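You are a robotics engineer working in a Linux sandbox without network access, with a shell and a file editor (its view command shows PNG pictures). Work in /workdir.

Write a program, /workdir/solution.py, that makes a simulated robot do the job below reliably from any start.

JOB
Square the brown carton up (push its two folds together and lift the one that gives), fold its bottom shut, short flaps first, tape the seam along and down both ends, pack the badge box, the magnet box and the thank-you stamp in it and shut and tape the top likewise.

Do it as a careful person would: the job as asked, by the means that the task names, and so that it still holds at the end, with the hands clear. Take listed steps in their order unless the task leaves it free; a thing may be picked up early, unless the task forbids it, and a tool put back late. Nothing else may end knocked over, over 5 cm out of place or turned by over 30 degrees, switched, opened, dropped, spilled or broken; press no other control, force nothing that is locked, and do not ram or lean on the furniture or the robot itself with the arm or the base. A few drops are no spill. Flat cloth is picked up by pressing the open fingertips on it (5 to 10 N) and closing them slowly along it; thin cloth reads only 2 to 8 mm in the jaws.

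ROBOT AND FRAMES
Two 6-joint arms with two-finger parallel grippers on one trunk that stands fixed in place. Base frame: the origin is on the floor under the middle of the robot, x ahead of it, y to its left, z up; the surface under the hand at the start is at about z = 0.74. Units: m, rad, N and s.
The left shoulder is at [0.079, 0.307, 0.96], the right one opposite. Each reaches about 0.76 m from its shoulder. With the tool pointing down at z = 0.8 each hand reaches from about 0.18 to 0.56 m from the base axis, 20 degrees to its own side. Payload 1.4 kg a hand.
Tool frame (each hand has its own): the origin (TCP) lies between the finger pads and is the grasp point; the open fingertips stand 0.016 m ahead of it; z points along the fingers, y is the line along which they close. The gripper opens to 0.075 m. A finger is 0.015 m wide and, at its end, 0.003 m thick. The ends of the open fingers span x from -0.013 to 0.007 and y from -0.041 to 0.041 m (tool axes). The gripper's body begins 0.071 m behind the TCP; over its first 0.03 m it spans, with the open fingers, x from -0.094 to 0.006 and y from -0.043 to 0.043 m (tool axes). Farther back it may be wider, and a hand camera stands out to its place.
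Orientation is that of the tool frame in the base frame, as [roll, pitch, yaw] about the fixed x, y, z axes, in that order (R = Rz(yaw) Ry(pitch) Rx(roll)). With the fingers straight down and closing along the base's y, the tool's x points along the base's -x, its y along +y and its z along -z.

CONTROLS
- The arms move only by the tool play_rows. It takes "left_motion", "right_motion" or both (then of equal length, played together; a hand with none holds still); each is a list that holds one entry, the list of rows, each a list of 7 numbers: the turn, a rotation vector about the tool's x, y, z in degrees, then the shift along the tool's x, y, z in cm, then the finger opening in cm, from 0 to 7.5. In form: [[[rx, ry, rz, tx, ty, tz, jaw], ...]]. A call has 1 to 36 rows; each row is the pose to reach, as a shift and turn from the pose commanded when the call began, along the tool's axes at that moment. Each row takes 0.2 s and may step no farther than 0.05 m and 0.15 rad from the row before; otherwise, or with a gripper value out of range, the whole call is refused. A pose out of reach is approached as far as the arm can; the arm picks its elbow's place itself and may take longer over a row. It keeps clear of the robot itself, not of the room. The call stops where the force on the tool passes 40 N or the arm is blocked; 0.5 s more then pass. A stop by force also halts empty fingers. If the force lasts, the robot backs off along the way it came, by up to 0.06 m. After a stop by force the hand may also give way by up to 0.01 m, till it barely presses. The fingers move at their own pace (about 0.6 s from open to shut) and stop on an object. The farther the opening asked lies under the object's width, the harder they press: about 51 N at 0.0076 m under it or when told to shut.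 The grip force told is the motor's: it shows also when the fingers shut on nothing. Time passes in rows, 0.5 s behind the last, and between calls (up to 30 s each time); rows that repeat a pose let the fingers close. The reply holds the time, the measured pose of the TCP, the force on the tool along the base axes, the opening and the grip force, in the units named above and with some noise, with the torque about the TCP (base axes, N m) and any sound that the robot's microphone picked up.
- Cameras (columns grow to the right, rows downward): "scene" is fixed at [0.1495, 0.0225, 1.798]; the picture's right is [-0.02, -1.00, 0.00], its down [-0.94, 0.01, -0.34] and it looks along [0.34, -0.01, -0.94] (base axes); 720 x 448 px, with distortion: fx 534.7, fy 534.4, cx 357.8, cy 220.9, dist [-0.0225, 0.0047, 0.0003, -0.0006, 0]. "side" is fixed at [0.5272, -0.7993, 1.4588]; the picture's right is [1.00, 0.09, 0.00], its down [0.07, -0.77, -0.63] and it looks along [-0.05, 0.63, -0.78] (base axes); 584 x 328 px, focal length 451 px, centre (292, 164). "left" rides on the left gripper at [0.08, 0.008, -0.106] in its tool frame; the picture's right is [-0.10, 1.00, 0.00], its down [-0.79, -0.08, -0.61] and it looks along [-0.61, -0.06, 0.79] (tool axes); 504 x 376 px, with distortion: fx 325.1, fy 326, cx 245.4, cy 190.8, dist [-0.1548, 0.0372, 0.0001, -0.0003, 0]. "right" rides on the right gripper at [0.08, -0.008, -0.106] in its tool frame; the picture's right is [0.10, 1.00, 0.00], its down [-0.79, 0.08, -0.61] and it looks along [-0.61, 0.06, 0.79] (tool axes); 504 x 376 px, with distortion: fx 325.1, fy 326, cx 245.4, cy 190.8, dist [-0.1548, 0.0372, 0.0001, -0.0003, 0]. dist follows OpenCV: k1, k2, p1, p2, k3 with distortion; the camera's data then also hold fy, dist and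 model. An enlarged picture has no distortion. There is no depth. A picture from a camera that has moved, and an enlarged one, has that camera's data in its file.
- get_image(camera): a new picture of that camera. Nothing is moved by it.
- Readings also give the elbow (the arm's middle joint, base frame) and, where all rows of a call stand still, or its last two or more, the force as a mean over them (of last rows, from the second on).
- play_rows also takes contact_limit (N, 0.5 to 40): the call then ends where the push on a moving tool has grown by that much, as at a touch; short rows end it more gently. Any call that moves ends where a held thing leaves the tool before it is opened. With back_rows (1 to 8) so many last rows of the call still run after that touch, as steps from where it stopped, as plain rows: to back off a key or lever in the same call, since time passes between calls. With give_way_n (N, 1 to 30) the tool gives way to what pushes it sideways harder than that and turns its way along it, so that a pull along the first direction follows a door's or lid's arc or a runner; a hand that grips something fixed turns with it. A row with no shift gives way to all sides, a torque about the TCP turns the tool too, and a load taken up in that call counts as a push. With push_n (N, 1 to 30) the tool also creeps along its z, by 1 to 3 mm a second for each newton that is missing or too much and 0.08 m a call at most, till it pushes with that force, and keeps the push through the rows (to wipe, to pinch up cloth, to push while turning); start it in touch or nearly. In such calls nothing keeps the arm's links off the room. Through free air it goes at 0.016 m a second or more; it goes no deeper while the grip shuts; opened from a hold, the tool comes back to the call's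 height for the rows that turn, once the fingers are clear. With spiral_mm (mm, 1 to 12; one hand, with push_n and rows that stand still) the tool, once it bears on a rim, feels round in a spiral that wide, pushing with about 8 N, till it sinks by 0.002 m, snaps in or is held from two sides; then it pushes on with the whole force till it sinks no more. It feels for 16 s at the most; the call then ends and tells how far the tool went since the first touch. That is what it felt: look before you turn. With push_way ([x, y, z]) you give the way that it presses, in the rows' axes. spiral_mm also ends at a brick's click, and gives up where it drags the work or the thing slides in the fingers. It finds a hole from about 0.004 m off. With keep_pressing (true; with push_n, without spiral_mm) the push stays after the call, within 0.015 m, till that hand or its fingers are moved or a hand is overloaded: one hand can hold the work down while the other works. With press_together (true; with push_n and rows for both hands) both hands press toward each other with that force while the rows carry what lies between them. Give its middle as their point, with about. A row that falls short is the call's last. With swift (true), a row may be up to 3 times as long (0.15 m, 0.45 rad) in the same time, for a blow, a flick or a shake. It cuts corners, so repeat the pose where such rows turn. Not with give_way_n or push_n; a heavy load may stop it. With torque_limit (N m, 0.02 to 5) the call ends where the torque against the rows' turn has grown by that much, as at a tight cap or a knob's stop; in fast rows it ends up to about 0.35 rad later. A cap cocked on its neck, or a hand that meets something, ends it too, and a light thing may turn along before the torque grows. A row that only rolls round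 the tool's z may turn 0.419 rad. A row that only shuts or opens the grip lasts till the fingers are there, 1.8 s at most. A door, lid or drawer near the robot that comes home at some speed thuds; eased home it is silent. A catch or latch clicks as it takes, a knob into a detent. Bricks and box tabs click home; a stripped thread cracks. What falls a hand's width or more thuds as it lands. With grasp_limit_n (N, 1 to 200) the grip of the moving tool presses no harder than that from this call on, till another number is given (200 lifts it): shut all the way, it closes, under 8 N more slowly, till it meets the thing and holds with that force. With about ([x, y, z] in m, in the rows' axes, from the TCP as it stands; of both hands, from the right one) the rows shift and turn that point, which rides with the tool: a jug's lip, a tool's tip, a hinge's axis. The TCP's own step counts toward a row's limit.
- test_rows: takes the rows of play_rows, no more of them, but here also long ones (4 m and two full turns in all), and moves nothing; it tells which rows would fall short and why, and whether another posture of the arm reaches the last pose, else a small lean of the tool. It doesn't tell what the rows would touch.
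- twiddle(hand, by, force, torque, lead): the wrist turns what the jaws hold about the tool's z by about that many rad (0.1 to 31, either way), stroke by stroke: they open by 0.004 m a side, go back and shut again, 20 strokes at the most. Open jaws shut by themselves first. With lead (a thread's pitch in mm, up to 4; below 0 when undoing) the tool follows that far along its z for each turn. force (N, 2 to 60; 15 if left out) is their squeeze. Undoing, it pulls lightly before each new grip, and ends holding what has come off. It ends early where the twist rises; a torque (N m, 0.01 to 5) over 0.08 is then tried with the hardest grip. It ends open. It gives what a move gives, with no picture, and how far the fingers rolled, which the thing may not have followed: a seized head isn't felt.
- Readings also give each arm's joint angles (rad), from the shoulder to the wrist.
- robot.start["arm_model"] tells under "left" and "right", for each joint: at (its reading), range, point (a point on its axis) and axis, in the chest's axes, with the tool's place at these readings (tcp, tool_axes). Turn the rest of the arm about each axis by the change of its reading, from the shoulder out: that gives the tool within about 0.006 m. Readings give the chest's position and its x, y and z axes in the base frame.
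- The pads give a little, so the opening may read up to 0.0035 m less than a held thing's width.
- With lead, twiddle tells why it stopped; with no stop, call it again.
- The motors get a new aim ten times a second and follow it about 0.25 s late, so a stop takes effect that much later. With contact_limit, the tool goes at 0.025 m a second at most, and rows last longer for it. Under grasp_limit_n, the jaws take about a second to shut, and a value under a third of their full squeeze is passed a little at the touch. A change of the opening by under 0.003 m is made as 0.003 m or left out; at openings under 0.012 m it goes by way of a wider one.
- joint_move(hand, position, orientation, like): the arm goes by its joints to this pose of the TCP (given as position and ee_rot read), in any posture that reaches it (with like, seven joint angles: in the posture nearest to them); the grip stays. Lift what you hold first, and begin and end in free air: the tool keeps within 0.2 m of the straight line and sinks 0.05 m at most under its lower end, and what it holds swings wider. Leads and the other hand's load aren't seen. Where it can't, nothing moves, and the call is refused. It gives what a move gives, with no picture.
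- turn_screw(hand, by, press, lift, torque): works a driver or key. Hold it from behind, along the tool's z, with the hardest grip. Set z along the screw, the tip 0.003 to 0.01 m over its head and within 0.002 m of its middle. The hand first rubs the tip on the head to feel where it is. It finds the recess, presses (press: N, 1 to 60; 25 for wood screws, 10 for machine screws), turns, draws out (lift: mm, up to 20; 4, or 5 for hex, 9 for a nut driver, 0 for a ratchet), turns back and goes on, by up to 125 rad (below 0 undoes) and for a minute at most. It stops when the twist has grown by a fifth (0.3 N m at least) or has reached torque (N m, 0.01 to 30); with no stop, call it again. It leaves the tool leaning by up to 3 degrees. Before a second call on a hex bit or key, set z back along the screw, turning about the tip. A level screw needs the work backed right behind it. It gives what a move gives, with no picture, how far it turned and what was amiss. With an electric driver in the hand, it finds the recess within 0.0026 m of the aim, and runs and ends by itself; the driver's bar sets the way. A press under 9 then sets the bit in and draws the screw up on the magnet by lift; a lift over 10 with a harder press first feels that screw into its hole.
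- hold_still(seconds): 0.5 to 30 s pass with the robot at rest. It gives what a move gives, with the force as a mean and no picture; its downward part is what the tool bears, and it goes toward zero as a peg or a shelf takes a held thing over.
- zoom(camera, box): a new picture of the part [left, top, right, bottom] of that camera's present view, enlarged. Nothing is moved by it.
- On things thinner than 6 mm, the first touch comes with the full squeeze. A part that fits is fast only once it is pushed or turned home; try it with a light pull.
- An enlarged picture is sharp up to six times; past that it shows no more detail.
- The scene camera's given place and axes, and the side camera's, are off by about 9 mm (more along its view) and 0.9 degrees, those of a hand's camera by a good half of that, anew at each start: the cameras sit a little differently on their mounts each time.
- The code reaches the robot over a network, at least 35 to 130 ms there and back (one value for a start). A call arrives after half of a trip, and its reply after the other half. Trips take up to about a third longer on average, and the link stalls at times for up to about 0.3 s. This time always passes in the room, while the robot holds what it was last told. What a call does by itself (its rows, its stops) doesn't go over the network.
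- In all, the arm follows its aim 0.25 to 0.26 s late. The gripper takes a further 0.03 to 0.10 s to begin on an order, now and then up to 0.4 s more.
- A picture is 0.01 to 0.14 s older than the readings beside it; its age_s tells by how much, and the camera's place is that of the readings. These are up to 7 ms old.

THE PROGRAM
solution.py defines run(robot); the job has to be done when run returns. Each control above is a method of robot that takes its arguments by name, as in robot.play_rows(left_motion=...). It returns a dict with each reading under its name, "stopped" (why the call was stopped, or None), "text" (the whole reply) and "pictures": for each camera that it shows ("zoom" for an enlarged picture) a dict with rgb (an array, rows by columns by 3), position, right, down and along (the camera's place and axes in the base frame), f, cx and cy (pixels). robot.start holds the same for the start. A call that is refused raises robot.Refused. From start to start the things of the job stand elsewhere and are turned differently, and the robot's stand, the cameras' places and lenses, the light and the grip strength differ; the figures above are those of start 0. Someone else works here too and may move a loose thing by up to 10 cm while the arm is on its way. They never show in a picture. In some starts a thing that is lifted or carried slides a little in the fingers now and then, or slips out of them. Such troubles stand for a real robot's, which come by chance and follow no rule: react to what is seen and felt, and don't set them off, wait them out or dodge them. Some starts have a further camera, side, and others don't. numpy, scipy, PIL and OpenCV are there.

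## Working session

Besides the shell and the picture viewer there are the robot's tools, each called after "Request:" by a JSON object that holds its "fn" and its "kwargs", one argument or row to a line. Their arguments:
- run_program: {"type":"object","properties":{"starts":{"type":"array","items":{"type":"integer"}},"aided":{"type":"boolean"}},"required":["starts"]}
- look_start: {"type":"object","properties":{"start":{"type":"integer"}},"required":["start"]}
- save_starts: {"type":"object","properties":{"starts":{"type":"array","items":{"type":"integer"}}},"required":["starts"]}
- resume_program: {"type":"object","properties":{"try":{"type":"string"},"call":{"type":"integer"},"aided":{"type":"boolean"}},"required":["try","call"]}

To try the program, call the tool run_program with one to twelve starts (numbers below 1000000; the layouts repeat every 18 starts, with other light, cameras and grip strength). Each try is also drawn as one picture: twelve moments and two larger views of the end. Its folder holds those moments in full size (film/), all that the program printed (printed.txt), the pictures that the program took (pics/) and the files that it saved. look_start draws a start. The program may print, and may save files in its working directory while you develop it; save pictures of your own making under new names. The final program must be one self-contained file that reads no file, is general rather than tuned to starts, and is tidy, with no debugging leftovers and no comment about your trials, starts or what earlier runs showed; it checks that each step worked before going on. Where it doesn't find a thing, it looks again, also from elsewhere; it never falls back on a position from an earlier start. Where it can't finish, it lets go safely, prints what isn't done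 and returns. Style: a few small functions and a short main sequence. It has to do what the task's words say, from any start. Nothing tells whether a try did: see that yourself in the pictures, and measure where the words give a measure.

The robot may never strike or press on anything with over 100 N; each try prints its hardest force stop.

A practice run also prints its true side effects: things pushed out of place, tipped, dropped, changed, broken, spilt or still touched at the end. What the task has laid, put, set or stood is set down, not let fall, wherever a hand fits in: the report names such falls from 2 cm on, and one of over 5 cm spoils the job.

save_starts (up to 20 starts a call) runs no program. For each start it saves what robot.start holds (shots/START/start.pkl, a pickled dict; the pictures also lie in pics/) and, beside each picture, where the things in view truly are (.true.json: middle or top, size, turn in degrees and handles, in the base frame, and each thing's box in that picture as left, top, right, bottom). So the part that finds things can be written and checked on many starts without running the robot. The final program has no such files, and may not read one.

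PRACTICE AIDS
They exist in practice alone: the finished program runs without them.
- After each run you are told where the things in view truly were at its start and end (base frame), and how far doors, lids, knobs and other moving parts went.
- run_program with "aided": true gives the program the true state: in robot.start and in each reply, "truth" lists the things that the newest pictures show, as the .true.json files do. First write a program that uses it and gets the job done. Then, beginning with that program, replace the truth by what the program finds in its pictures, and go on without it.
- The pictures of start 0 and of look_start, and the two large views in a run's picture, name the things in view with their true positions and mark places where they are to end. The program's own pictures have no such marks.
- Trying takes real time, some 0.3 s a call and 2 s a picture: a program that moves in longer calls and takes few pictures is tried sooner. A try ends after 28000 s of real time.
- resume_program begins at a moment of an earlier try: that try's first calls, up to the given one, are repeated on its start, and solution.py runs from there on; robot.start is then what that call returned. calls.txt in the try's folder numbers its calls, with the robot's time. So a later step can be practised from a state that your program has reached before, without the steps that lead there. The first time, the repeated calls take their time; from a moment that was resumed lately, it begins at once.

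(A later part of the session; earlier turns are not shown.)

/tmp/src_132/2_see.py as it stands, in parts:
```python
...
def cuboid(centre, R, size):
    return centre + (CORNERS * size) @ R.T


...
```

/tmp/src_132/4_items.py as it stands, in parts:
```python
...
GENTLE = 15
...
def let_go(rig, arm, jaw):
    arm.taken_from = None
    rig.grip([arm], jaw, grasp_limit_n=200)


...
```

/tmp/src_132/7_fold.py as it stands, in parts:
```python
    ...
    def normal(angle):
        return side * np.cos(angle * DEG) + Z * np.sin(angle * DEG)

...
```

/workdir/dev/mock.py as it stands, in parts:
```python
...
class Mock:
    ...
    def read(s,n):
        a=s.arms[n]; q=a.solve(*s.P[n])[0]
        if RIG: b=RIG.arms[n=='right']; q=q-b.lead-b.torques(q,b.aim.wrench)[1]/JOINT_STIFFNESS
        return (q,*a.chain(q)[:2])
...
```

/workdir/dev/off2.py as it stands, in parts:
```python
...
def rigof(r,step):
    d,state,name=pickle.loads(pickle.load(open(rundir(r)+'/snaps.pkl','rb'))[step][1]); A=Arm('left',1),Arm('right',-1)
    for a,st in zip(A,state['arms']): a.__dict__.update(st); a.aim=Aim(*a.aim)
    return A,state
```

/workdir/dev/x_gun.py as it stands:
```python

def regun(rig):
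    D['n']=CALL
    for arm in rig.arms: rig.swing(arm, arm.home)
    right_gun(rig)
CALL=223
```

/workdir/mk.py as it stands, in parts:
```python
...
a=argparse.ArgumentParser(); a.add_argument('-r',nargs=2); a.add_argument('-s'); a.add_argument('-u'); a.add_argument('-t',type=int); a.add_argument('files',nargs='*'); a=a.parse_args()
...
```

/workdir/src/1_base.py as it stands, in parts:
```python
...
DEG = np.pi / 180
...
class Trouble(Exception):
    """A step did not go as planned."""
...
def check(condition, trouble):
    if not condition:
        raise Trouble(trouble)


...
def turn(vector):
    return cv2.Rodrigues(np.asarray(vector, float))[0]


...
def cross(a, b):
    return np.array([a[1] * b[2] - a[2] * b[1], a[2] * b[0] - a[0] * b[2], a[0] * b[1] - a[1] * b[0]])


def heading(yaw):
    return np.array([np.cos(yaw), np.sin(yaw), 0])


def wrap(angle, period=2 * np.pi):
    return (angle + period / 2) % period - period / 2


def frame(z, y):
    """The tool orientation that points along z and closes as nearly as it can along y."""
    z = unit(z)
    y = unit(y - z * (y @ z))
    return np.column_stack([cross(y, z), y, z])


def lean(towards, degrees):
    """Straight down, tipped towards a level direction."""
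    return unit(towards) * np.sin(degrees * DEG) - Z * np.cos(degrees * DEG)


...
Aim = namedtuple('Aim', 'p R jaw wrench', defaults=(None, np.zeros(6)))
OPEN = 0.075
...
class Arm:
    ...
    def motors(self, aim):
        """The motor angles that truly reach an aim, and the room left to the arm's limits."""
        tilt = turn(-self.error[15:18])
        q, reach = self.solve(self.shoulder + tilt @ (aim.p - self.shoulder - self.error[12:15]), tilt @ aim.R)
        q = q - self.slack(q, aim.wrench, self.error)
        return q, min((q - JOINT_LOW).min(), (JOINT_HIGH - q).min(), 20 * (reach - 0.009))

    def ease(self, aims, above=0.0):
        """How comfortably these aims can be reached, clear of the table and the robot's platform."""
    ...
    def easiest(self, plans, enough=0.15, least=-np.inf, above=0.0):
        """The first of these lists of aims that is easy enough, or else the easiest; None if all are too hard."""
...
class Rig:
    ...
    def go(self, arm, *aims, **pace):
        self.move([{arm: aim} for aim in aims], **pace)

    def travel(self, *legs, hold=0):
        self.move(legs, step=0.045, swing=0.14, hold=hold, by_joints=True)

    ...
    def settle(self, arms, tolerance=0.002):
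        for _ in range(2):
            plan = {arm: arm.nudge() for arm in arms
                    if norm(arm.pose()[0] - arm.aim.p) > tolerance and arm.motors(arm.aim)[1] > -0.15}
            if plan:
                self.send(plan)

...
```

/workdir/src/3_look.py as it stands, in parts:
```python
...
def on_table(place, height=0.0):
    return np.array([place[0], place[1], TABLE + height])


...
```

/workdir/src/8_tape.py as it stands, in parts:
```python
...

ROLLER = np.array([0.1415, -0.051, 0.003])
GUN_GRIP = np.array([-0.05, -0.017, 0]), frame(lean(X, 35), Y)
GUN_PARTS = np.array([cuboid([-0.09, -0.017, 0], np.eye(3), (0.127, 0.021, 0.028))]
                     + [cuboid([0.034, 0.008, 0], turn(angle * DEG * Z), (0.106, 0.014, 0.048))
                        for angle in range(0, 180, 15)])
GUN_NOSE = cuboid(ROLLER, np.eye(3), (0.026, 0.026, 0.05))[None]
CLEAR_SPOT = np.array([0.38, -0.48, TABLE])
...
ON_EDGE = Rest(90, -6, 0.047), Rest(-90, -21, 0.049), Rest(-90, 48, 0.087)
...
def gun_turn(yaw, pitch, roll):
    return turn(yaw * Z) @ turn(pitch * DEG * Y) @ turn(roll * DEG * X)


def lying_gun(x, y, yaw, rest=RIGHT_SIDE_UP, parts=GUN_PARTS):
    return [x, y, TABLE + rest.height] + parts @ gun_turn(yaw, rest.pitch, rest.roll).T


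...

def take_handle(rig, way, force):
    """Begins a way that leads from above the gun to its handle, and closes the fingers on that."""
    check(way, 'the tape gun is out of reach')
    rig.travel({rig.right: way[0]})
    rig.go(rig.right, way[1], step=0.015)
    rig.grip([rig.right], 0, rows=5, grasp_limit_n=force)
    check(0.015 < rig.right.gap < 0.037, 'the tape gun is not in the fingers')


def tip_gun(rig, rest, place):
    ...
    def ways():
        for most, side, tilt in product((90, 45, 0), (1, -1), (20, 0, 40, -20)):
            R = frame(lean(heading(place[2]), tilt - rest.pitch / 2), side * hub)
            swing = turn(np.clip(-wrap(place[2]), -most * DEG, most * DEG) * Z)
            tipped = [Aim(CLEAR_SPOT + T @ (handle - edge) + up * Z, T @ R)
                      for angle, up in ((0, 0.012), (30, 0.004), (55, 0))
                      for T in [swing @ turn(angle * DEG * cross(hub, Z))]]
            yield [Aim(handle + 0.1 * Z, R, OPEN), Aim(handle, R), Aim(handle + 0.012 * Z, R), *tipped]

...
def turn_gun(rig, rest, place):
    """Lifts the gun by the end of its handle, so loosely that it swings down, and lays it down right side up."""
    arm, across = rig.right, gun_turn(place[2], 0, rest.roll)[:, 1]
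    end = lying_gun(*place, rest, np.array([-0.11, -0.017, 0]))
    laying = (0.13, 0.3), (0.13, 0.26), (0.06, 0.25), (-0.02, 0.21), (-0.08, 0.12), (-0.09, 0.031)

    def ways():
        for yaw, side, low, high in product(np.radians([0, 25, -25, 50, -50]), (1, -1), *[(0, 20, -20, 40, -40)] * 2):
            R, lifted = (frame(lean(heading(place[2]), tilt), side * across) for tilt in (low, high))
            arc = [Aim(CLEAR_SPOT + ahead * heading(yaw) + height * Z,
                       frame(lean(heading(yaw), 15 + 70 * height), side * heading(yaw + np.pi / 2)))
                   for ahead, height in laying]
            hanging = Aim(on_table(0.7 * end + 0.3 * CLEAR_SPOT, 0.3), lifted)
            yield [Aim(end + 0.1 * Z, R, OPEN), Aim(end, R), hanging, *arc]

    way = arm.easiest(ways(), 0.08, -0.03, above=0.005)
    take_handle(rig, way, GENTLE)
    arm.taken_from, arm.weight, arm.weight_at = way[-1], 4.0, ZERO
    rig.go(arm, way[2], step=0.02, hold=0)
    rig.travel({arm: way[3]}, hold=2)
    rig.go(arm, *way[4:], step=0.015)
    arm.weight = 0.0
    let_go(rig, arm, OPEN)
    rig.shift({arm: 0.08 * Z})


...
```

```bash
cd /workdir; cat > /tmp/t1.py <<'E'
exec(open('dev/off2.py').read())
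A,state=rigof('133:100','tape'); arm=A[1]
rest=ON_EDGE[1]; place=np.array([0.314,-0.205,-8*DEG])
hub=gun_turn(place[2], rest.pitch, rest.roll)[:, 2]
print('hub',hub)
handle, edge = lying_gun(*place, rest, np.array([-0.08, -0.017, 0])), on_table(place) - 0.027 * hub
print(handle,edge)
for most, side, tilt in product((90,), (1, -1), (20, 0, 40, -20,-40,-60)):
    R = frame(lean(heading(place[2]), tilt - rest.pitch / 2), side * hub)
    swing = turn(np.clip(-wrap(place[2]), -most * DEG, most * DEG) * Z)
    tipped = [Aim(CLEAR_SPOT + T @ (handle - edge) + up * Z, T @ R)
              for angle, up in ((0, 0.012), (30, 0.004), (55, 0))
              for T in [swing @ turn(angle * DEG * cross(hub, Z))]]
    way=[Aim(handle + 0.1 * Z, R, OPEN), Aim(handle, R), Aim(handle + 0.012 * Z, R), *tipped]
    print(side,tilt,np.round([arm.ease([a],0.005) for a in way],2), np.round([arm.motors(a)[1] for a in way],2))
E
python3 /tmp/t1.py; grep -n "def topple_gun" -A32 /tmp/src_132/8_tape.py
```

```text
hub [0.139 0.99  0.   ]
[ 0.234 -0.194  0.776] [ 0.31  -0.232  0.74 ]
1 20 [ 0.42 -0.38 -0.28  0.18  0.53  0.29] [0.47 0.2  0.23 0.5  0.81 0.36]
1 0 [ 0.65 -0.04  0.06  0.16  0.65  0.06] [0.67 0.44 0.46 0.8  0.66 0.06]
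1 40 [ 0.04 -0.63 -0.62  0.18  0.28  0.21] [0.29 0.04 0.05 0.24 0.56 0.38]
1 -20 [ 0.58  0.24  0.33  0.35  0.35 -0.21] [ 0.58  0.72  0.73  0.8   0.35 -0.21]
1 -40 [ 0.34  0.37  0.47  0.42  0.05 -0.51] [ 0.34  0.69  0.65  0.42  0.05 -0.51]
1 -60 [ 0.09  0.05  0.14  0.02 -0.27 -0.74] [ 0.09  0.36  0.33  0.02 -0.27 -0.74]
-1 20 [ 0.2  -0.5  -0.5  -0.26 -0.07  0.08] [ 0.24  0.08  0.09 -0.26 -0.07  0.13]
-1 0 [-0.05 -0.29 -0.2  -0.38 -0.1   0.13] [-0.05 -0.04 -0.04 -0.38 -0.1   0.13]
-1 40 [-0.13 -0.49 -0.49 -0.23 -0.14 -0.1 ] [ 0.18  0.12  0.11 -0.23 -0.14  0.05]
-1 -20 [-0.31 -0.3  -0.31 -0.52 -0.16 -0.06] [-0.31 -0.3  -0.31 -0.52 -0.16 -0.06]
-1 -40 [-0.54 -0.53 -0.53 -0.68 -0.24 -0.32] [-0.54 -0.53 -0.53 -0.68 -0.24 -0.32]
-1 -60 [-0.73 -0.73 -0.73 -0.83 -0.34 -0.64] [-0.73 -0.73 -0.73 -0.83 -0.34 -0.64]
53:def topple_gun(rig, rest, place):
54-    """Tips the gun off its edge, onto its side plate."""
55-    arm, hub = rig.right, gun_turn(place[2], rest.pitch, rest.roll)[:, 2]
56-    top = on_table(lying_gun(*place, rest, np.array([0.034, 0.008, 0])), 0.092)
57-    outwards = (top - arm.shoulder) * [1, 1, 0]
58-    way = arm.easiest(([touch(top + out * hub + up * Z, frame(lean(outwards, tilt), cross(Z, outwards)), jaw=0)
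59-                        for out, up in ((0.06, 0.13), (0.06, 0), (0, 0.008), (-0.045, 0.008), (-0.045, 0.13))]
60-                       for tilt in (0, 15, 30, 45)), 0.1, 0.0)
61-    check(way, 'the tape gun is out of reach')
62-    rig.travel({arm: way[0]})
63-    rig.go(arm, *way[1:], step=0.012)
64-
65-
66-def turn_gun(rig, rest, place):
67-    """Lifts the gun by the end of its handle, so loosely that it swings down, and lays it down right side up."""
68-    arm, across = rig.right, gun_turn(place[2], 0, rest.roll)[:, 1]
69-    end, middle = lying_gun(*place, rest, np.array([-0.11, -0.017, 0])), np.array([0.38, -0.48, TABLE])
70-    laying = (0.13, 0.3), (0.13, 0.26), (0.06, 0.25), (-0.02, 0.21), (-0.08, 0.12), (-0.09, 0.031)
71-
72-    def ways():
73-        for yaw, side, low, high in product(np.radians([0, 25, -25, 50, -50]), (1, -1), *[(0, 20, -20, 40, -40)] * 2):
74-            R, lifted = (frame(lean(heading(place[2]), tilt), side * across) for tilt in (low, high))
75-            arc = [Aim(middle + ahead * heading(yaw) + height * Z,
76-                       frame(lean(heading(yaw), 15 + 70 * height), side * heading(yaw + np.pi / 2)))
77-                   for ahead, height in laying]
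78-            yield [Aim(end + 0.1 * Z, R, OPEN), Aim(end, R), Aim(on_table(0.7 * end + 0.3 * middle, 0.3), lifted), *arc]
79-
80-    way = arm.easiest(ways(), 0.08, -0.03, above=0.005)
81-    check(way, 'the tape gun is out of reach')
82-    rig.travel({arm: way[0]})
83-    rig.go(arm, way[1], step=0.015)
84-    rig.grip([arm], 0, rows=5, grasp_limit_n=GENTLE)
85-    check(0.015 < arm.gap < 0.035, 'the tape gun is not in the fingers')
```

```bash
cd /workdir; cat > /tmp/t2.py <<'E'
exec(open('dev/off2.py').read())
A,state=rigof('133:100','tape'); arm=A[1]
def plan(rest,place,goals,tilts,mosts=(90,45,0)):
    hub=gun_turn(place[2], rest.pitch, rest.roll)[:, 2]
    handle, edge = lying_gun(*place, rest, np.array([-0.08, -0.017, 0])), on_table(place) - 0.027 * hub
    def ways():
        for most, goal, side, tilt in product(mosts, goals,(1, -1), tilts):
            R = frame(lean(heading(place[2]), tilt - rest.pitch / 2), side * hub)
            swing = turn(np.clip(wrap(goal*DEG-place[2]), -most * DEG, most * DEG) * Z)
            tipped = [Aim(CLEAR_SPOT + T @ (handle - edge) + up * Z, T @ R)
                      for angle, up in ((0, 0.012), (30, 0.004), (55, 0))
                      for T in [swing @ turn(angle * DEG * cross(hub, Z))]]
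            yield [Aim(handle + 0.1 * Z, R, OPEN), Aim(handle, R), Aim(handle + 0.012 * Z, R), *tipped]
    return arm.easiest(ways(), 0.08, -0.03, above=0.005)
rng=np.random.default_rng(0)
P=[np.array([rng.uniform(0.28,0.52),rng.uniform(-0.55,-0.17),rng.normal(0,0.8)]) for _ in range(30)]
for goals,tilts in (((0,),(20,0,40,-20)),((0,30,-30),(20,0,40,-20,-40)),((0,30,-30,55,-55),(20,0,-10,40,-20,-40))):
    t=time.time()
    print(goals,tilts,[sum(plan(r,p,goals,tilts) is not None for p in P) for r in ON_EDGE], plan(ON_EDGE[1],np.array([0.314,-0.205,-8*DEG]),goals,tilts) is not None, round(time.time()-t))
E
python3 /tmp/t2.py
```

```text
(0,) (20, 0, 40, -20) [30, 23, 5] False 4
(0, 30, -30) (20, 0, 40, -20, -40) [30, 30, 26] True 5
(0, 30, -30, 55, -55) (20, 0, -10, 40, -20, -40) [30, 30, 26] True 7
```

```bash
cd /workdir; python3 - <<'E'
def sub(path,a,b):
    s=open(path).read(); assert s.count(a)==1,(path,a,s.count(a)); open(path,'w').write(s.replace(a,b))
sub('src/8_tape.py',"for most, side, tilt in product((90, 45, 0), (1, -1), (20, 0, 40, -20)):","for most, yaw, side, tilt in product((90, 45, 0), (0, 30, -30), (1, -1), (20, 0, 40, -20, -40)):")
sub('src/8_tape.py',"swing = turn(np.clip(-wrap(place[2]), -most * DEG, most * DEG) * Z)","swing = turn(np.clip(wrap(yaw * DEG - place[2]), -most * DEG, most * DEG) * Z)")
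E
grep -n "def tip_gun" -A24 src/8_tape.py; ./mk.py -r 133:100 tape -s "regun" -t 1 dev/x_gun.py
```

```text
73:def tip_gun(rig, rest, place):
74-    """Draws the gun that stands on edge to a clear spot, and tips it onto its side plate."""
75-    arm, hub = rig.right, gun_turn(place[2], rest.pitch, rest.roll)[:, 2]
76-    handle, edge = lying_gun(*place, rest, np.array([-0.08, -0.017, 0])), on_table(place) - 0.027 * hub
77-
78-    def ways():
79-        for most, yaw, side, tilt in product((90, 45, 0), (0, 30, -30), (1, -1), (20, 0, 40, -20, -40)):
80-            R = frame(lean(heading(place[2]), tilt - rest.pitch / 2), side * hub)
81-            swing = turn(np.clip(wrap(yaw * DEG - place[2]), -most * DEG, most * DEG) * Z)
82-            tipped = [Aim(CLEAR_SPOT + T @ (handle - edge) + up * Z, T @ R)
83-                      for angle, up in ((0, 0.012), (30, 0.004), (55, 0))
84-                      for T in [swing @ turn(angle * DEG * cross(hub, Z))]]
85-            yield [Aim(handle + 0.1 * Z, R, OPEN), Aim(handle, R), Aim(handle + 0.012 * Z, R), *tipped]
86-
87-    way = arm.easiest(ways(), 0.08, -0.03, above=0.005)
88-    take_handle(rig, way, 200)
89-    rig.go(arm, *way[2:], step=0.015, swing=0.07)
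90-    let_go(rig, arm, arm.gap + 0.025)
91-    p, R = way[-1][:2]
92-    rig.go(arm, Aim(p - 0.05 * R[:, 2], R), Aim(p - 0.07 * R[:, 2] + 0.1 * Z, R), step=0.02)
93-
94-
95-def turn_gun(rig, rest, place):
96-    """Lifts the gun by the end of its handle, so loosely that it swings down, and lays it down right side up."""
97-    arm, across = rig.right, gun_turn(place[2], 0, rest.roll)[:, 1]
133_start100 call 183
```

Request:
{"fn": "resume_program", "kwargs": {
  "try": "133_start100",
  "call": 223,
  "aided": true
}}

```text
start 100: the program ran to its end; ended at 394 s after 32 calls; force stops 0; side effects: none; picture: runs/138_start100/film.png
truly, at the start (base frame, m): brown carton middle [0.362, 0.053, 0.742], turned -65.0 degrees; badge box middle [0.246, 0.251, 0.755], turned 80.0 degrees; brown carton inside top [0.321, 0.034, 0.818], turned -65.0 degrees; magnet box middle [0.365, 0.293, 0.757], turned 99.0 degrees; thank-you stamp middle [0.577, 0.172, 0.752], turned -45.0 degrees; brown carton front bottom flap middle [0.281, 0.016, 0.742], turned to 0.0 degrees (shut 90.0, open 0.0); brown carton left bottom flap middle [0.27, 0.049, 0.748], turned to 0.0 degrees (shut 90.0, open 0.0); brown carton back bottom flap middle [0.345, -0.12, 0.751], turned to 0.0 degrees (shut 90.0, open 0.0); brown carton left wall middle [0.347, 0.085, 0.748], turned to 2.0 degrees (shut 90.0, open 0.0); brown carton right bottom flap middle [0.363, -0.15, 0.744], turned to -0.0 degrees (shut 90.0, open 0.0); brown carton back wall middle [0.425, -0.083, 0.751], turned to 178.0 degrees (shut 90.0, open 0.0); brown carton left top flap middle [0.424, 0.121, 0.748], turned to 0.0 degrees (shut 90.0, open 0.0); brown carton right wall middle [0.44, -0.115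, 0.744], turned to 2.0 degrees (shut 90.0, open 0.0); brown carton front top flap middle [0.442, 0.091, 0.742], turned to 0.0 degrees (shut 90.0, open 0.0); brown carton back top flap middle [0.506, -0.045, 0.751], turned to 0.0 degrees (shut 90.0, open 0.0); teal tape gun middle [0.409, -0.388, 0.769], turned 14.0 degrees
truly, at the end (base frame, m): brown carton middle [0.346, 0.065, 0.866], turned -162.0 degrees; badge box middle [0.413, 0.325, 0.755], turned 0.0 degrees; brown carton inside top [0.37, -0.008, 0.911], turned -162.0 degrees; magnet box middle [0.313, 0.324, 0.757], turned -180.0 degrees; thank-you stamp middle [0.51, 0.325, 0.752], turned 0.0 degrees; teal tape gun middle [0.308, -0.191, 0.789], turned -12.0 degrees; brown carton back bottom flap middle [0.38, -0.054, 0.94], turned to 52.7 degrees (shut 90.0, open 0.0); brown carton front bottom flap middle [0.356, 0.036, 0.941], turned to 51.8 degrees (shut 90.0, open 0.0); brown carton back wall middle [0.39, -0.083, 0.866], turned to 91.9 degrees (shut 90.0, open 0.0); brown carton right bottom flap middle [0.298, -0.033, 0.908], turned to 97.9 degrees (shut 90.0, open 0.0); brown carton right wall middle [0.262, -0.044, 0.866], turned to 88.1 degrees (shut 90.0, open 0.0); brown carton left bottom flap middle [0.438, 0.015, 0.908], turned to 97.6 degrees (shut 90.0, open 0.0); brown carton front top flap middle [0.347, 0.064, 0.778], turned to 1.6 degrees (shut 90.0, open 0.0); brown carton back top flap middle [0.389, -0.082, 0.778], turned to 0.4 degrees (shut 90.0, open 0.0); brown carton right top flap middle [0.262, -0.043, 0.782], turned to -0.1 degrees (shut 90.0, open 0.0)
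truly, parts that move: brown carton front bottom flap turns from 90 (shut) to 0 (open) degrees: 0 at the start, 0 to 51.8 on the way, 51.8 at the end; brown carton left bottom flap turns from 90 (shut) to 0 (open) degrees: 0 at the start, 0 to 97.6 on the way, 97.6 at the end; brown carton back bottom flap turns from 90 (shut) to 0 (open) degrees: 0 at the start, 0 to 52.8 on the way, 52.7 at the end; brown carton left wall turns from 90 (shut) to 0 (open) degrees: 2 at the start, 2 to 2 on the way, 2 at the end; brown carton right bottom flap turns from 90 (shut) to 0 (open) degrees: -0 at the start, -0 to 97.9 on the way, 97.9 at the end; brown carton back wall turns from 90 (shut) to 0 (open) degrees: 178 at the start, 91.9 to 178 on the way, 91.9 at the end; brown carton left top flap turns from 90 (shut) to 0 (open) degrees: 0 at the start, 0 to 0 on the way, 0 at the end; brown carton right wall turns from 90 (shut) to 0 (open) degrees: 2 at the start, 2 to 88.1 on the way, 88.1 at the end
regun: the tape gun is not in the fingers
```

```bash
cd /workdir; cat runs/138_start100/log.txt | cut -c1-260 | tail -40; tail -34 runs/138_start100/calls.txt | cut -c1-200; ls runs/138_start100/film
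```

```text
== regun #183 280s C[355 -36 866] el-90 az17 W87 B98/98/45/45 T0/0/2/1
#224 338s regun C[355 -35 866] el-90 az17 W87 B98/98/52/53 T0/0/0/1
#225 339s regun C[355 -35 866] el-90 az17 W87 B98/98/52/53 T0/0/0/1
#226 pic scene views_around
#227 343s views_around |r[314 -205 1013] e[-2 0 -3]1d F[0 0 2] g75 C[355 -35 866] el-90 az17 W87 B98/98/52/53 T0/0/0/1
#228 pic scene views_around
#229 pic right views_around
#230 346s views_around |r[326 -499 1017] e[-1 0 0]0d F[2 -1 2] g75 C[355 -35 866] el-90 az17 W87 B98/98/52/53 T0/0/0/1
#231 pic scene views_around
#232 pic right views_around
#233 348s views_around |r[320 -302 1014] e[0 -2 0]1d F[1 0 -2] g75 C[355 -35 866] el-90 az17 W87 B98/98/52/53 T0/0/0/1
#234 pic scene views_around
#235 pic right views_around
#236 351s views_around |r[304 5 1024] e[-1 -2 -1]1d F[-1 -3 -3] g75 C[355 -35 866] el-90 az17 W87 B98/98/52/53 T0/0/0/1
#237 pic scene views_around
#238 pic right views_around
#239 354s views_around |r[325 -396 1013] e[0 0 -1]0d F[2 1 1] g75 C[355 -35 866] el-90 az17 W87 B98/98/52/53 T0/0/0/1
#240 pic scene views_around
#241 pic right views_around
#242 357s views_around |r[308 -105 1019] e[-3 0 0]1d F[-1 -2 -2] g75 C[355 -35 866] el-90 az17 W87 B98/98/52/53 T0/0/0/1
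#243 pic scene views_around
#244 pic right views_around
#245 361s rest C[355 -35 866] el-90 az17 W87 B98/98/52/53 T0/0/0/1
  fallen (-90, -21) [ 313.165 -205.115   -8.325] [2.43 2.98 3.56 3.74 2.43] {'name': 'teal tape gun', 'centre': [0.315, -0.198, 0.801], 'size': [0.307, 0.125, 0.058], 'yaw': -11.0, 'tilt': 90, 'foot_top_z': [0.733, 0.869], 'handles': [[0.223, -0.18, 0.815]]}
#246 380s take_handle |r[227 -194 860] e[-3 -1 0]2d F[0 1 1] g75 C[355 -35 866] el-90 az17 W87 B98/98/52/53 T0/0/0/1
#247 382s take_handle |r[238 -194 774] e[6 -1 14]2d F[-5 -4 22] g74 C[354 -24 866] el-90 az18 W87 B98/98/52/53 T0/0/2/0
#248 384s take_handle |r[254 -189 769] e[22 4 9]5d F[-3 0 21] g48 C[354 -24 866] el-90 az18 W87 B98/98/52/53 T0/0/2/0
  TROUBLE regun the tape gun is not in the fingers
#249 386s let_go |r[254 -189 769] e[22 4 9]5d F[-2 0 21] g48 C[354 -24 866] el-90 az18 W87 B98/98/52/53 T0/0/2/0
#250 387s let_go |r[254 -190 769] e[22 3 8]6d F[-2 -1 18] g58 C[354 -24 866] el-90 az18 W87 B98/98/52/53 T0/0/2/0
#251 388s withdraw |r[257 -191 771] e[3 0 2]1d F[-2 -1 0] g58 C[354 -24 866] el-90 az18 W87 B98/98/52/53 T0/0/2/0
#252 390s withdraw |r[254 -192 807] e[-1 -2 -2]0d F[0 0 -2] g58 C[354 -24 866] el-90 az18 W87 B98/98/52/53 T0/0/2/0
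#253 392s withdraw |r[254 -193 981] e[-1 -2 -3]0d F[0 0 -1] g58 C[354 -24 866] el-90 az18 W87 B98/98/52/53 T0/0/2/0
#254 393s back_off |r[253 -193 981] e[-2 -3 -3]0d F[-1 1 -1] g58 C[354 -24 866] el-90 az18 W87 B98/98/52/53 T0/0/2/0
#255 394s back_off C[354 -24 866] el-90 az18 W87 B98/98/52/53 T0/0/2/0
== FAILED regun
222 335.3 s play_rows
223 337.5 s play_rows
224 338.3 s joint_move
225 339.2 s joint_move
226 339.2 s get_image
227 342.9 s play_rows
228 343.0 s get_image
229 343.1 s get_image
230 345.5 s play_rows
231 345.6 s get_image
232 345.7 s get_image
233 347.8 s play_rows
234 347.8 s get_image
235 348.0 s get_image
236 350.6 s play_rows
237 350.7 s get_image
238 350.8 s get_image
239 354.4 s play_rows
240 354.5 s get_image
241 354.6 s get_image
242 357.0 s play_rows
243 357.1 s get_image
244 357.2 s get_image
245 360.8 s play_rows
246 379.9 s play_rows
247 382.1 s play_rows
248 384.3 s play_rows
249 385.7 s play_rows
250 387.1 s play_rows
251 388.5 s play_rows
252 389.9 s play_rows
253 391.9 s play_rows
254 392.7 s joint_move
255 394.0 s joint_move
00_335s.png
01_339s.png
02_343s.png
03_343s.png
04_346s.png
05_348s.png
06_351s.png
07_354s.png
08_357s.png
09_357s.png
10_380s.png
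11_394s.png
```

View /workdir/runs/138_start100/film.png

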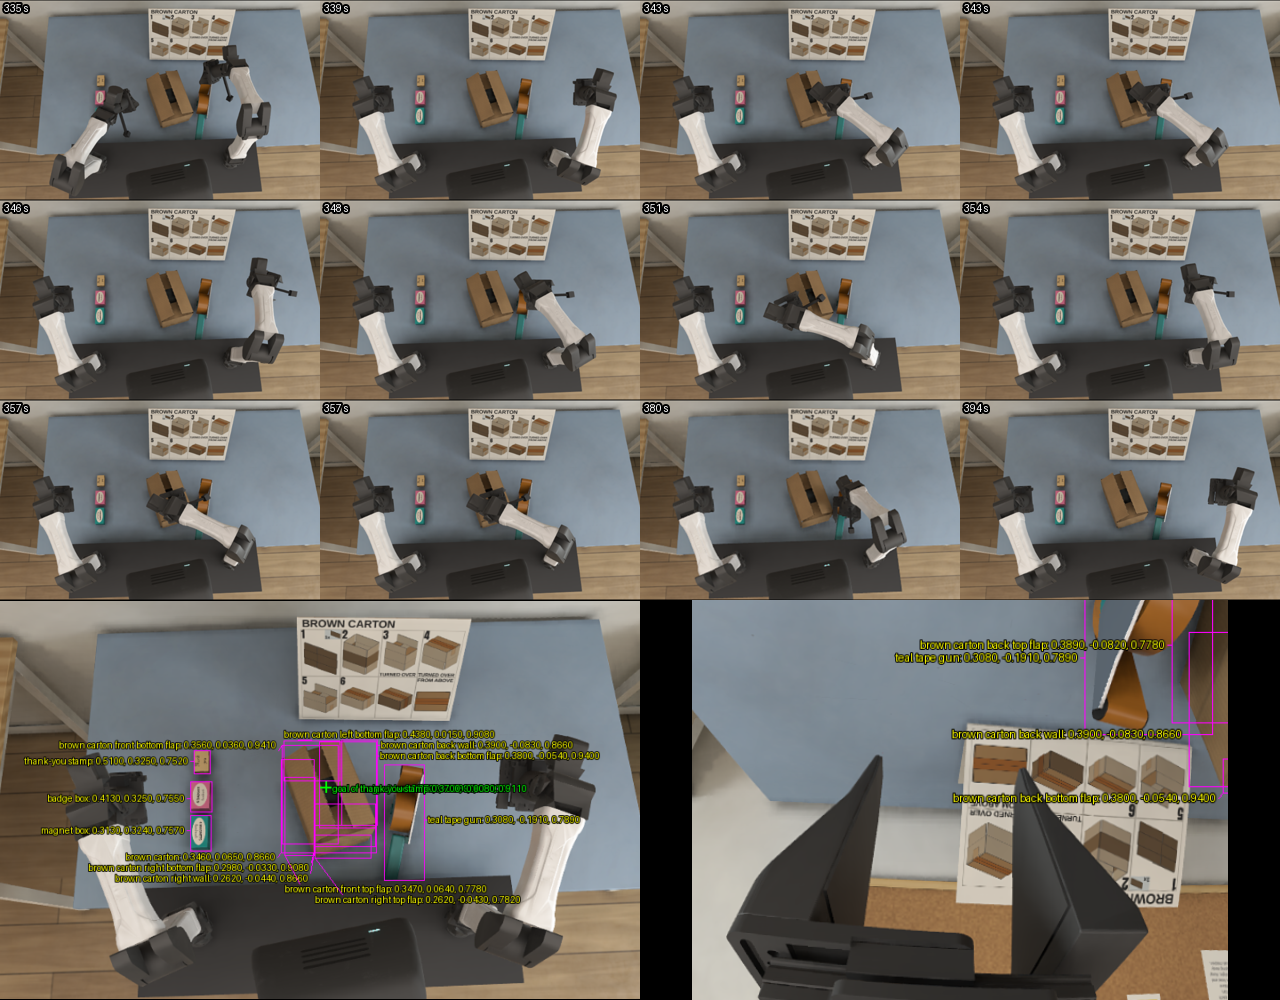

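```bash
cd /workdir; python3 - <<'E'
import re
def sub(path,a,b):
    s=open(path).read(); assert s.count(a)==1,(path,a,s.count(a)); open(path,'w').write(s.replace(a,b))
p='src/8_tape.py'
s=open(p).read()
i=s.index('def take_handle'); j=s.index('def turn_gun')
s=s[:i]+'''def take_gun(rig, way, force, width):
    """Begins a way that leads from above the gun to a part of this width, and closes the fingers on that."""
    check(way, 'the tape gun is out of reach')
    rig.travel({rig.right: way[0]})
    rig.settle([rig.right])
    rig.go(rig.right, way[1], step=0.015)
    rig.grip([rig.right], 0, rows=5, grasp_limit_n=force)
    check(abs(rig.right.gap - width) < 0.011, 'the tape gun is not in the fingers')


def tip_gun(rig, rest, place):
    """Takes the gun that stands on edge by its roll, draws it to a clear spot, and tips it onto its side plate."""
    arm, hub = rig.right, gun_turn(place[2], rest.pitch, rest.roll)[:, 2]
    roll = lying_gun(*place, rest, GUN_ROLL)

    def ways():
        for most, yaw, side, tilt in product((90, 45, 0), (0, 30, -30), (1, -1), (0, 12, -12)):
            R = frame(lean(heading(place[2]), tilt - 0.7 * rest.pitch), side * hub)
            grip = roll - 0.02 * R[:, 2]
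            swing = turn(np.clip(wrap(yaw * DEG - place[2]), -most * DEG, most * DEG) * Z)
            edge, lever = CLEAR_SPOT + 0.04 * swing @ hub, grip - on_table(roll) + 0.027 * hub
            tipped = [Aim(edge + T @ lever + up * Z, T @ R) for angle, up in ((0, 0.012), (30, 0.004), (55, 0))
                      for T in [swing @ turn(angle * DEG * cross(hub, Z))]]
            yield [Aim(grip - 0.07 * R[:, 2] + 0.02 * Z, R, OPEN), Aim(grip, R), Aim(grip + 0.012 * Z, R), *tipped]

    way = arm.easiest(ways(), 0.08, -0.1, above=0.005)
    take_gun(rig, way, 30, 0.053)
    rig.go(arm, *way[2:], step=0.015, swing=0.07)
    let_go(rig, arm, OPEN)
    p, R = way[-1][:2]
    rig.go(arm, Aim(p - 0.07 * R[:, 2], R), Aim(p - 0.09 * R[:, 2] + 0.1 * Z, R), step=0.02)


'''+s[j:]
open(p,'w').write(s)
sub(p,"take_handle(rig, way, GENTLE)","take_gun(rig, way, GENTLE, 0.026)")
sub(p,"ROLLER = np.array([0.1415, -0.051, 0.003])","ROLLER, GUN_ROLL = np.array([0.1415, -0.051, 0.003]), np.array([0.034, 0.008, 0])")
sub(p,"[cuboid([0.034, 0.008, 0], turn(angle * DEG * Z), (0.106, 0.014, 0.048))\n                        for angle in range(0, 180, 15)])","[cuboid(GUN_ROLL, turn(angle * DEG * Z), (0.106, 0.014, 0.048)) for angle in range(0, 180, 15)])")
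E
cat > /tmp/t2.py <<'E'
exec(open('dev/off2.py').read())
A,state=rigof('133:100','tape'); arm=A[1]
class R_: right=arm
def take_gun(rig,way,*a): raise Trouble(way)
def plan(r,p):
    try: tip_gun(R_,r,p)
    except Trouble as e: return e.args[0]
rng=np.random.default_rng(0)
P=[np.array([rng.uniform(0.28,0.52),rng.uniform(-0.55,-0.17),rng.normal(0,0.8)]) for _ in range(30)]
for r in ON_EDGE:
    W=[plan(r,p) for p in P]
    print(r,sum(w is not None for w in W), np.round(sorted(arm.ease(w,0.005) for w in W if w),2))
w=plan(ON_EDGE[1],np.array([0.314,-0.205,-8*DEG])); print(w and [(np.round(a.p,3),np.round(a.R[:,2],2)) for a in w])
E
python3 /tmp/t2.py; awk 'length>120' src/8_tape.py | cut -c1-60; grep -n "def let_go" -A12 src/*.py;  ./mk.py -r 133:100 tape -s "regun" -t 1 dev/x_gun.py
```

```text
Rest(roll=90, pitch=-6, height=0.047) 30 [0.26 0.28 0.31 0.32 0.33 0.34 0.35 0.36 0.36 0.36 0.38 0.39 0.4  0.4  0.44 0.44 0.47 0.48 0.5  0.51 0.51 0.52 0.52 0.52 0.52 0.54 0.54 0.54 0.54 0.54]
Rest(roll=-90, pitch=-21, height=0.049) 30 [0.03 0.18 0.19 0.22 0.25 0.29 0.33 0.33 0.33 0.33 0.33 0.33 0.33 0.33 0.33 0.33 0.33 0.33 0.33 0.33 0.33 0.33 0.33 0.33 0.33 0.33 0.33 0.33 0.33 0.33]
Rest(roll=-90, pitch=48, height=0.087) 1 [0.06]
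[(array([ 0.308, -0.204,  0.894]), array([ 0.44, -0.06, -0.89])), (array([ 0.339, -0.209,  0.812]), array([ 0.44, -0.06, -0.89])), (array([ 0.339, -0.209,  0.824]), array([ 0.44, -0.06, -0.89])), (array([ 0.371, -0.413,  0.824]), array([ 0.45,  0.  , -0.89])), (array([ 0.371, -0.452,  0.819]), array([ 0.45,  0.45, -0.77])), (array([ 0.371, -0.483,  0.803]), array([ 0.45,  0.73, -0.51]))]
    note('fallen', rest[:2], place * [1000, 1000, 1 / DEG], 
        note('held', np.round(found.x * ([1000] * 3 + [1 / D
            note('gun', self.gun, box, round(1000 * u), roun
src/4_items.py:87:def let_go(rig, arm, jaw):
src/4_items.py-88-    arm.taken_from = None
src/4_items.py-89-    rig.grip([arm], jaw, grasp_limit_n=200)
src/4_items.py-90-
src/4_items.py-91-
src/4_items.py-92-def put_back(rig, arm):
src/4_items.py-93-    """Sets what a hand holds down where it was taken from."""
src/4_items.py-94-    p, R = arm.taken_from[:2]
src/4_items.py-95-    rig.travel({arm: arm.above(arm.taken_from, 0.15)})
src/4_items.py-96-    rig.go(arm, Aim(p + 0.03 * Z, R), step=0.02)
src/4_items.py-97-    rig.go(arm, Aim(p + 0.002 * Z, R), step=0.007)
src/4_items.py-98-    arm.weight = 0.0
src/4_items.py-99-    rig.go(arm, Aim(p, R), rows=2)
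133_start100 call 183
```

```bash
cd /workdir; python3 - <<'E'
def sub(path,a,b):
    s=open(path).read(); assert s.count(a)==1,(path,a,s.count(a)); open(path,'w').write(s.replace(a,b))
p='src/8_tape.py'
s=open(p).read()
i=s.index("    def ways():\n        for most, yaw"); j=s.index("    way = arm.easiest(ways(), 0.08, -0.1")
s=s[:i]+'''    def ways():
        for most, yaw, side, tilt in product((90, 45, 0), (0, 30, -30), (1, -1), (0, 12, -12)):
            R, level = (frame(lean(heading(place[2]), tilt - 0.7 * rest.pitch + lowered), side * hub)
                        for lowered in (0, max(rest.pitch, 0)))
            swing = turn(np.clip(wrap(yaw * DEG - place[2]), -most * DEG, most * DEG) * Z)
            edge, lever = CLEAR_SPOT + 0.04 * swing @ hub, roll - on_table(roll) + 0.027 * hub - 0.02 * level[:, 2]
            tipped = [Aim(edge + T @ lever + up * Z, T @ level) for angle, up in ((0, 0.012), (30, 0.004), (55, 0))
                      for T in [swing @ turn(angle * DEG * cross(hub, Z))]]
            yield [*(Aim(roll - back * R[:, 2] + up * Z, R, jaw)
                     for back, up, jaw in ((0.09, 0.02, OPEN), (0.02, 0, OPEN), (0.02, 0.012, None))), *tipped]

'''+s[j:]
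open(p,'w').write(s)
E
python3 /tmp/t2.py; awk 'length>120' src/8_tape.py | cut -c1-60; ./mk.py -r 133:100 tape -s "regun" -t 1 dev/x_gun.py
```

```text
Rest(roll=90, pitch=-6, height=0.047) 30 [0.26 0.28 0.31 0.32 0.33 0.34 0.35 0.36 0.36 0.36 0.38 0.39 0.4  0.4  0.44 0.44 0.47 0.48 0.5  0.51 0.51 0.52 0.52 0.52 0.52 0.54 0.54 0.54 0.54 0.54]
Rest(roll=-90, pitch=-21, height=0.049) 30 [0.03 0.18 0.19 0.22 0.25 0.29 0.33 0.33 0.33 0.33 0.33 0.33 0.33 0.33 0.33 0.33 0.33 0.33 0.33 0.33 0.33 0.33 0.33 0.33 0.33 0.33 0.33 0.33 0.33 0.33]
Rest(roll=-90, pitch=48, height=0.087) 13 [-0.07 -0.04 -0.01  0.    0.11  0.11  0.13  0.15  0.16  0.19  0.31  0.31  0.31]
[(array([ 0.308, -0.204,  0.894]), array([ 0.44, -0.06, -0.89])), (array([ 0.339, -0.209,  0.812]), array([ 0.44, -0.06, -0.89])), (array([ 0.339, -0.209,  0.824]), array([ 0.44, -0.06, -0.89])), (array([ 0.371, -0.413,  0.824]), array([ 0.45,  0.  , -0.89])), (array([ 0.371, -0.452,  0.819]), array([ 0.45,  0.45, -0.77])), (array([ 0.371, -0.483,  0.803]), array([ 0.45,  0.73, -0.51]))]
    note('fallen', rest[:2], place * [1000, 1000, 1 / DEG], 
        note('held', np.round(found.x * ([1000] * 3 + [1 / D
            note('gun', self.gun, box, round(1000 * u), roun
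133_start100 call 183
```

Request:
{"fn": "resume_program", "kwargs": {
  "try": "133_start100",
  "call": 223,
  "aided": true
}}

```text
start 100: the program ran to its end; ended at 422 s after 51 calls; force stops 0; side effects: none; picture: runs/139_start100/film.png
truly, at the start (base frame, m): brown carton middle [0.362, 0.053, 0.742], turned -65.0 degrees; badge box middle [0.246, 0.251, 0.755], turned 80.0 degrees; brown carton inside top [0.321, 0.034, 0.818], turned -65.0 degrees; magnet box middle [0.365, 0.293, 0.757], turned 99.0 degrees; thank-you stamp middle [0.577, 0.172, 0.752], turned -45.0 degrees; brown carton front bottom flap middle [0.281, 0.016, 0.742], turned to 0.0 degrees (shut 90.0, open 0.0); brown carton left bottom flap middle [0.27, 0.049, 0.748], turned to 0.0 degrees (shut 90.0, open 0.0); brown carton back bottom flap middle [0.345, -0.12, 0.751], turned to 0.0 degrees (shut 90.0, open 0.0); brown carton left wall middle [0.347, 0.085, 0.748], turned to 2.0 degrees (shut 90.0, open 0.0); brown carton right bottom flap middle [0.363, -0.15, 0.744], turned to -0.0 degrees (shut 90.0, open 0.0); brown carton back wall middle [0.425, -0.083, 0.751], turned to 178.0 degrees (shut 90.0, open 0.0); brown carton left top flap middle [0.424, 0.121, 0.748], turned to 0.0 degrees (shut 90.0, open 0.0); brown carton right wall middle [0.44, -0.115, 0.744], turned to 2.0 degrees (shut 90.0, open 0.0); brown carton front top flap middle [0.442, 0.091, 0.742], turned to 0.0 degrees (shut 90.0, open 0.0); brown carton back top flap middle [0.506, -0.045, 0.751], turned to 0.0 degrees (shut 90.0, open 0.0); teal tape gun middle [0.409, -0.388, 0.769], turned 14.0 degrees
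truly, at the end (base frame, m): brown carton middle [0.348, 0.041, 0.866], turned -163.0 degrees; badge box middle [0.413, 0.325, 0.755], turned 0.0 degrees; brown carton inside top [0.371, -0.033, 0.911], turned -163.0 degrees; magnet box middle [0.313, 0.324, 0.757], turned -180.0 degrees; thank-you stamp middle [0.51, 0.325, 0.752], turned 0.0 degrees; teal tape gun middle [0.337, -0.51, 0.769], turned -21.0 degrees; brown carton back bottom flap middle [0.378, -0.079, 0.94], turned to 52.8 degrees (shut 90.0, open 0.0); brown carton back wall middle [0.387, -0.108, 0.866], turned to 92.6 degrees (shut 90.0, open 0.0); brown carton right bottom flap middle [0.298, -0.057, 0.908], turned to 97.9 degrees (shut 90.0, open 0.0); brown carton right wall middle [0.261, -0.067, 0.866], turned to 87.4 degrees (shut 90.0, open 0.0); brown carton front bottom flap middle [0.357, 0.012, 0.941], turned to 51.8 degrees (shut 90.0, open 0.0); brown carton back top flap middle [0.387, -0.107, 0.778], turned to 1.1 degrees (shut 90.0, open 0.0); brown carton right top flap middle [0.261, -0.067, 0.782], turned to -0.1 degrees (shut 90.0, open 0.0); brown carton left bottom flap middle [0.438, -0.01, 0.908], turned to 97.6 degrees (shut 90.0, open 0.0); brown carton front top flap middle [0.349, 0.04, 0.778], turned to 0.3 degrees (shut 90.0, open 0.0)
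truly, parts that move: brown carton front bottom flap turns from 90 (shut) to 0 (open) degrees: 0 at the start, 0 to 51.8 on the way, 51.8 at the end; brown carton left bottom flap turns from 90 (shut) to 0 (open) degrees: 0 at the start, 0 to 97.6 on the way, 97.6 at the end; brown carton back bottom flap turns from 90 (shut) to 0 (open) degrees: 0 at the start, 0 to 52.8 on the way, 52.8 at the end; brown carton left wall turns from 90 (shut) to 0 (open) degrees: 2 at the start, 2 to 2 on the way, 2 at the end; brown carton right bottom flap turns from 90 (shut) to 0 (open) degrees: -0 at the start, -0 to 97.9 on the way, 97.9 at the end; brown carton back wall turns from 90 (shut) to 0 (open) degrees: 178 at the start, 92.6 to 178 on the way, 92.6 at the end; brown carton left top flap turns from 90 (shut) to 0 (open) degrees: 0 at the start, 0 to 0 on the way, 0 at the end; brown carton right wall turns from 90 (shut) to 0 (open) degrees: 2 at the start, 2 to 87.4 on the way, 87.4 at the end
```

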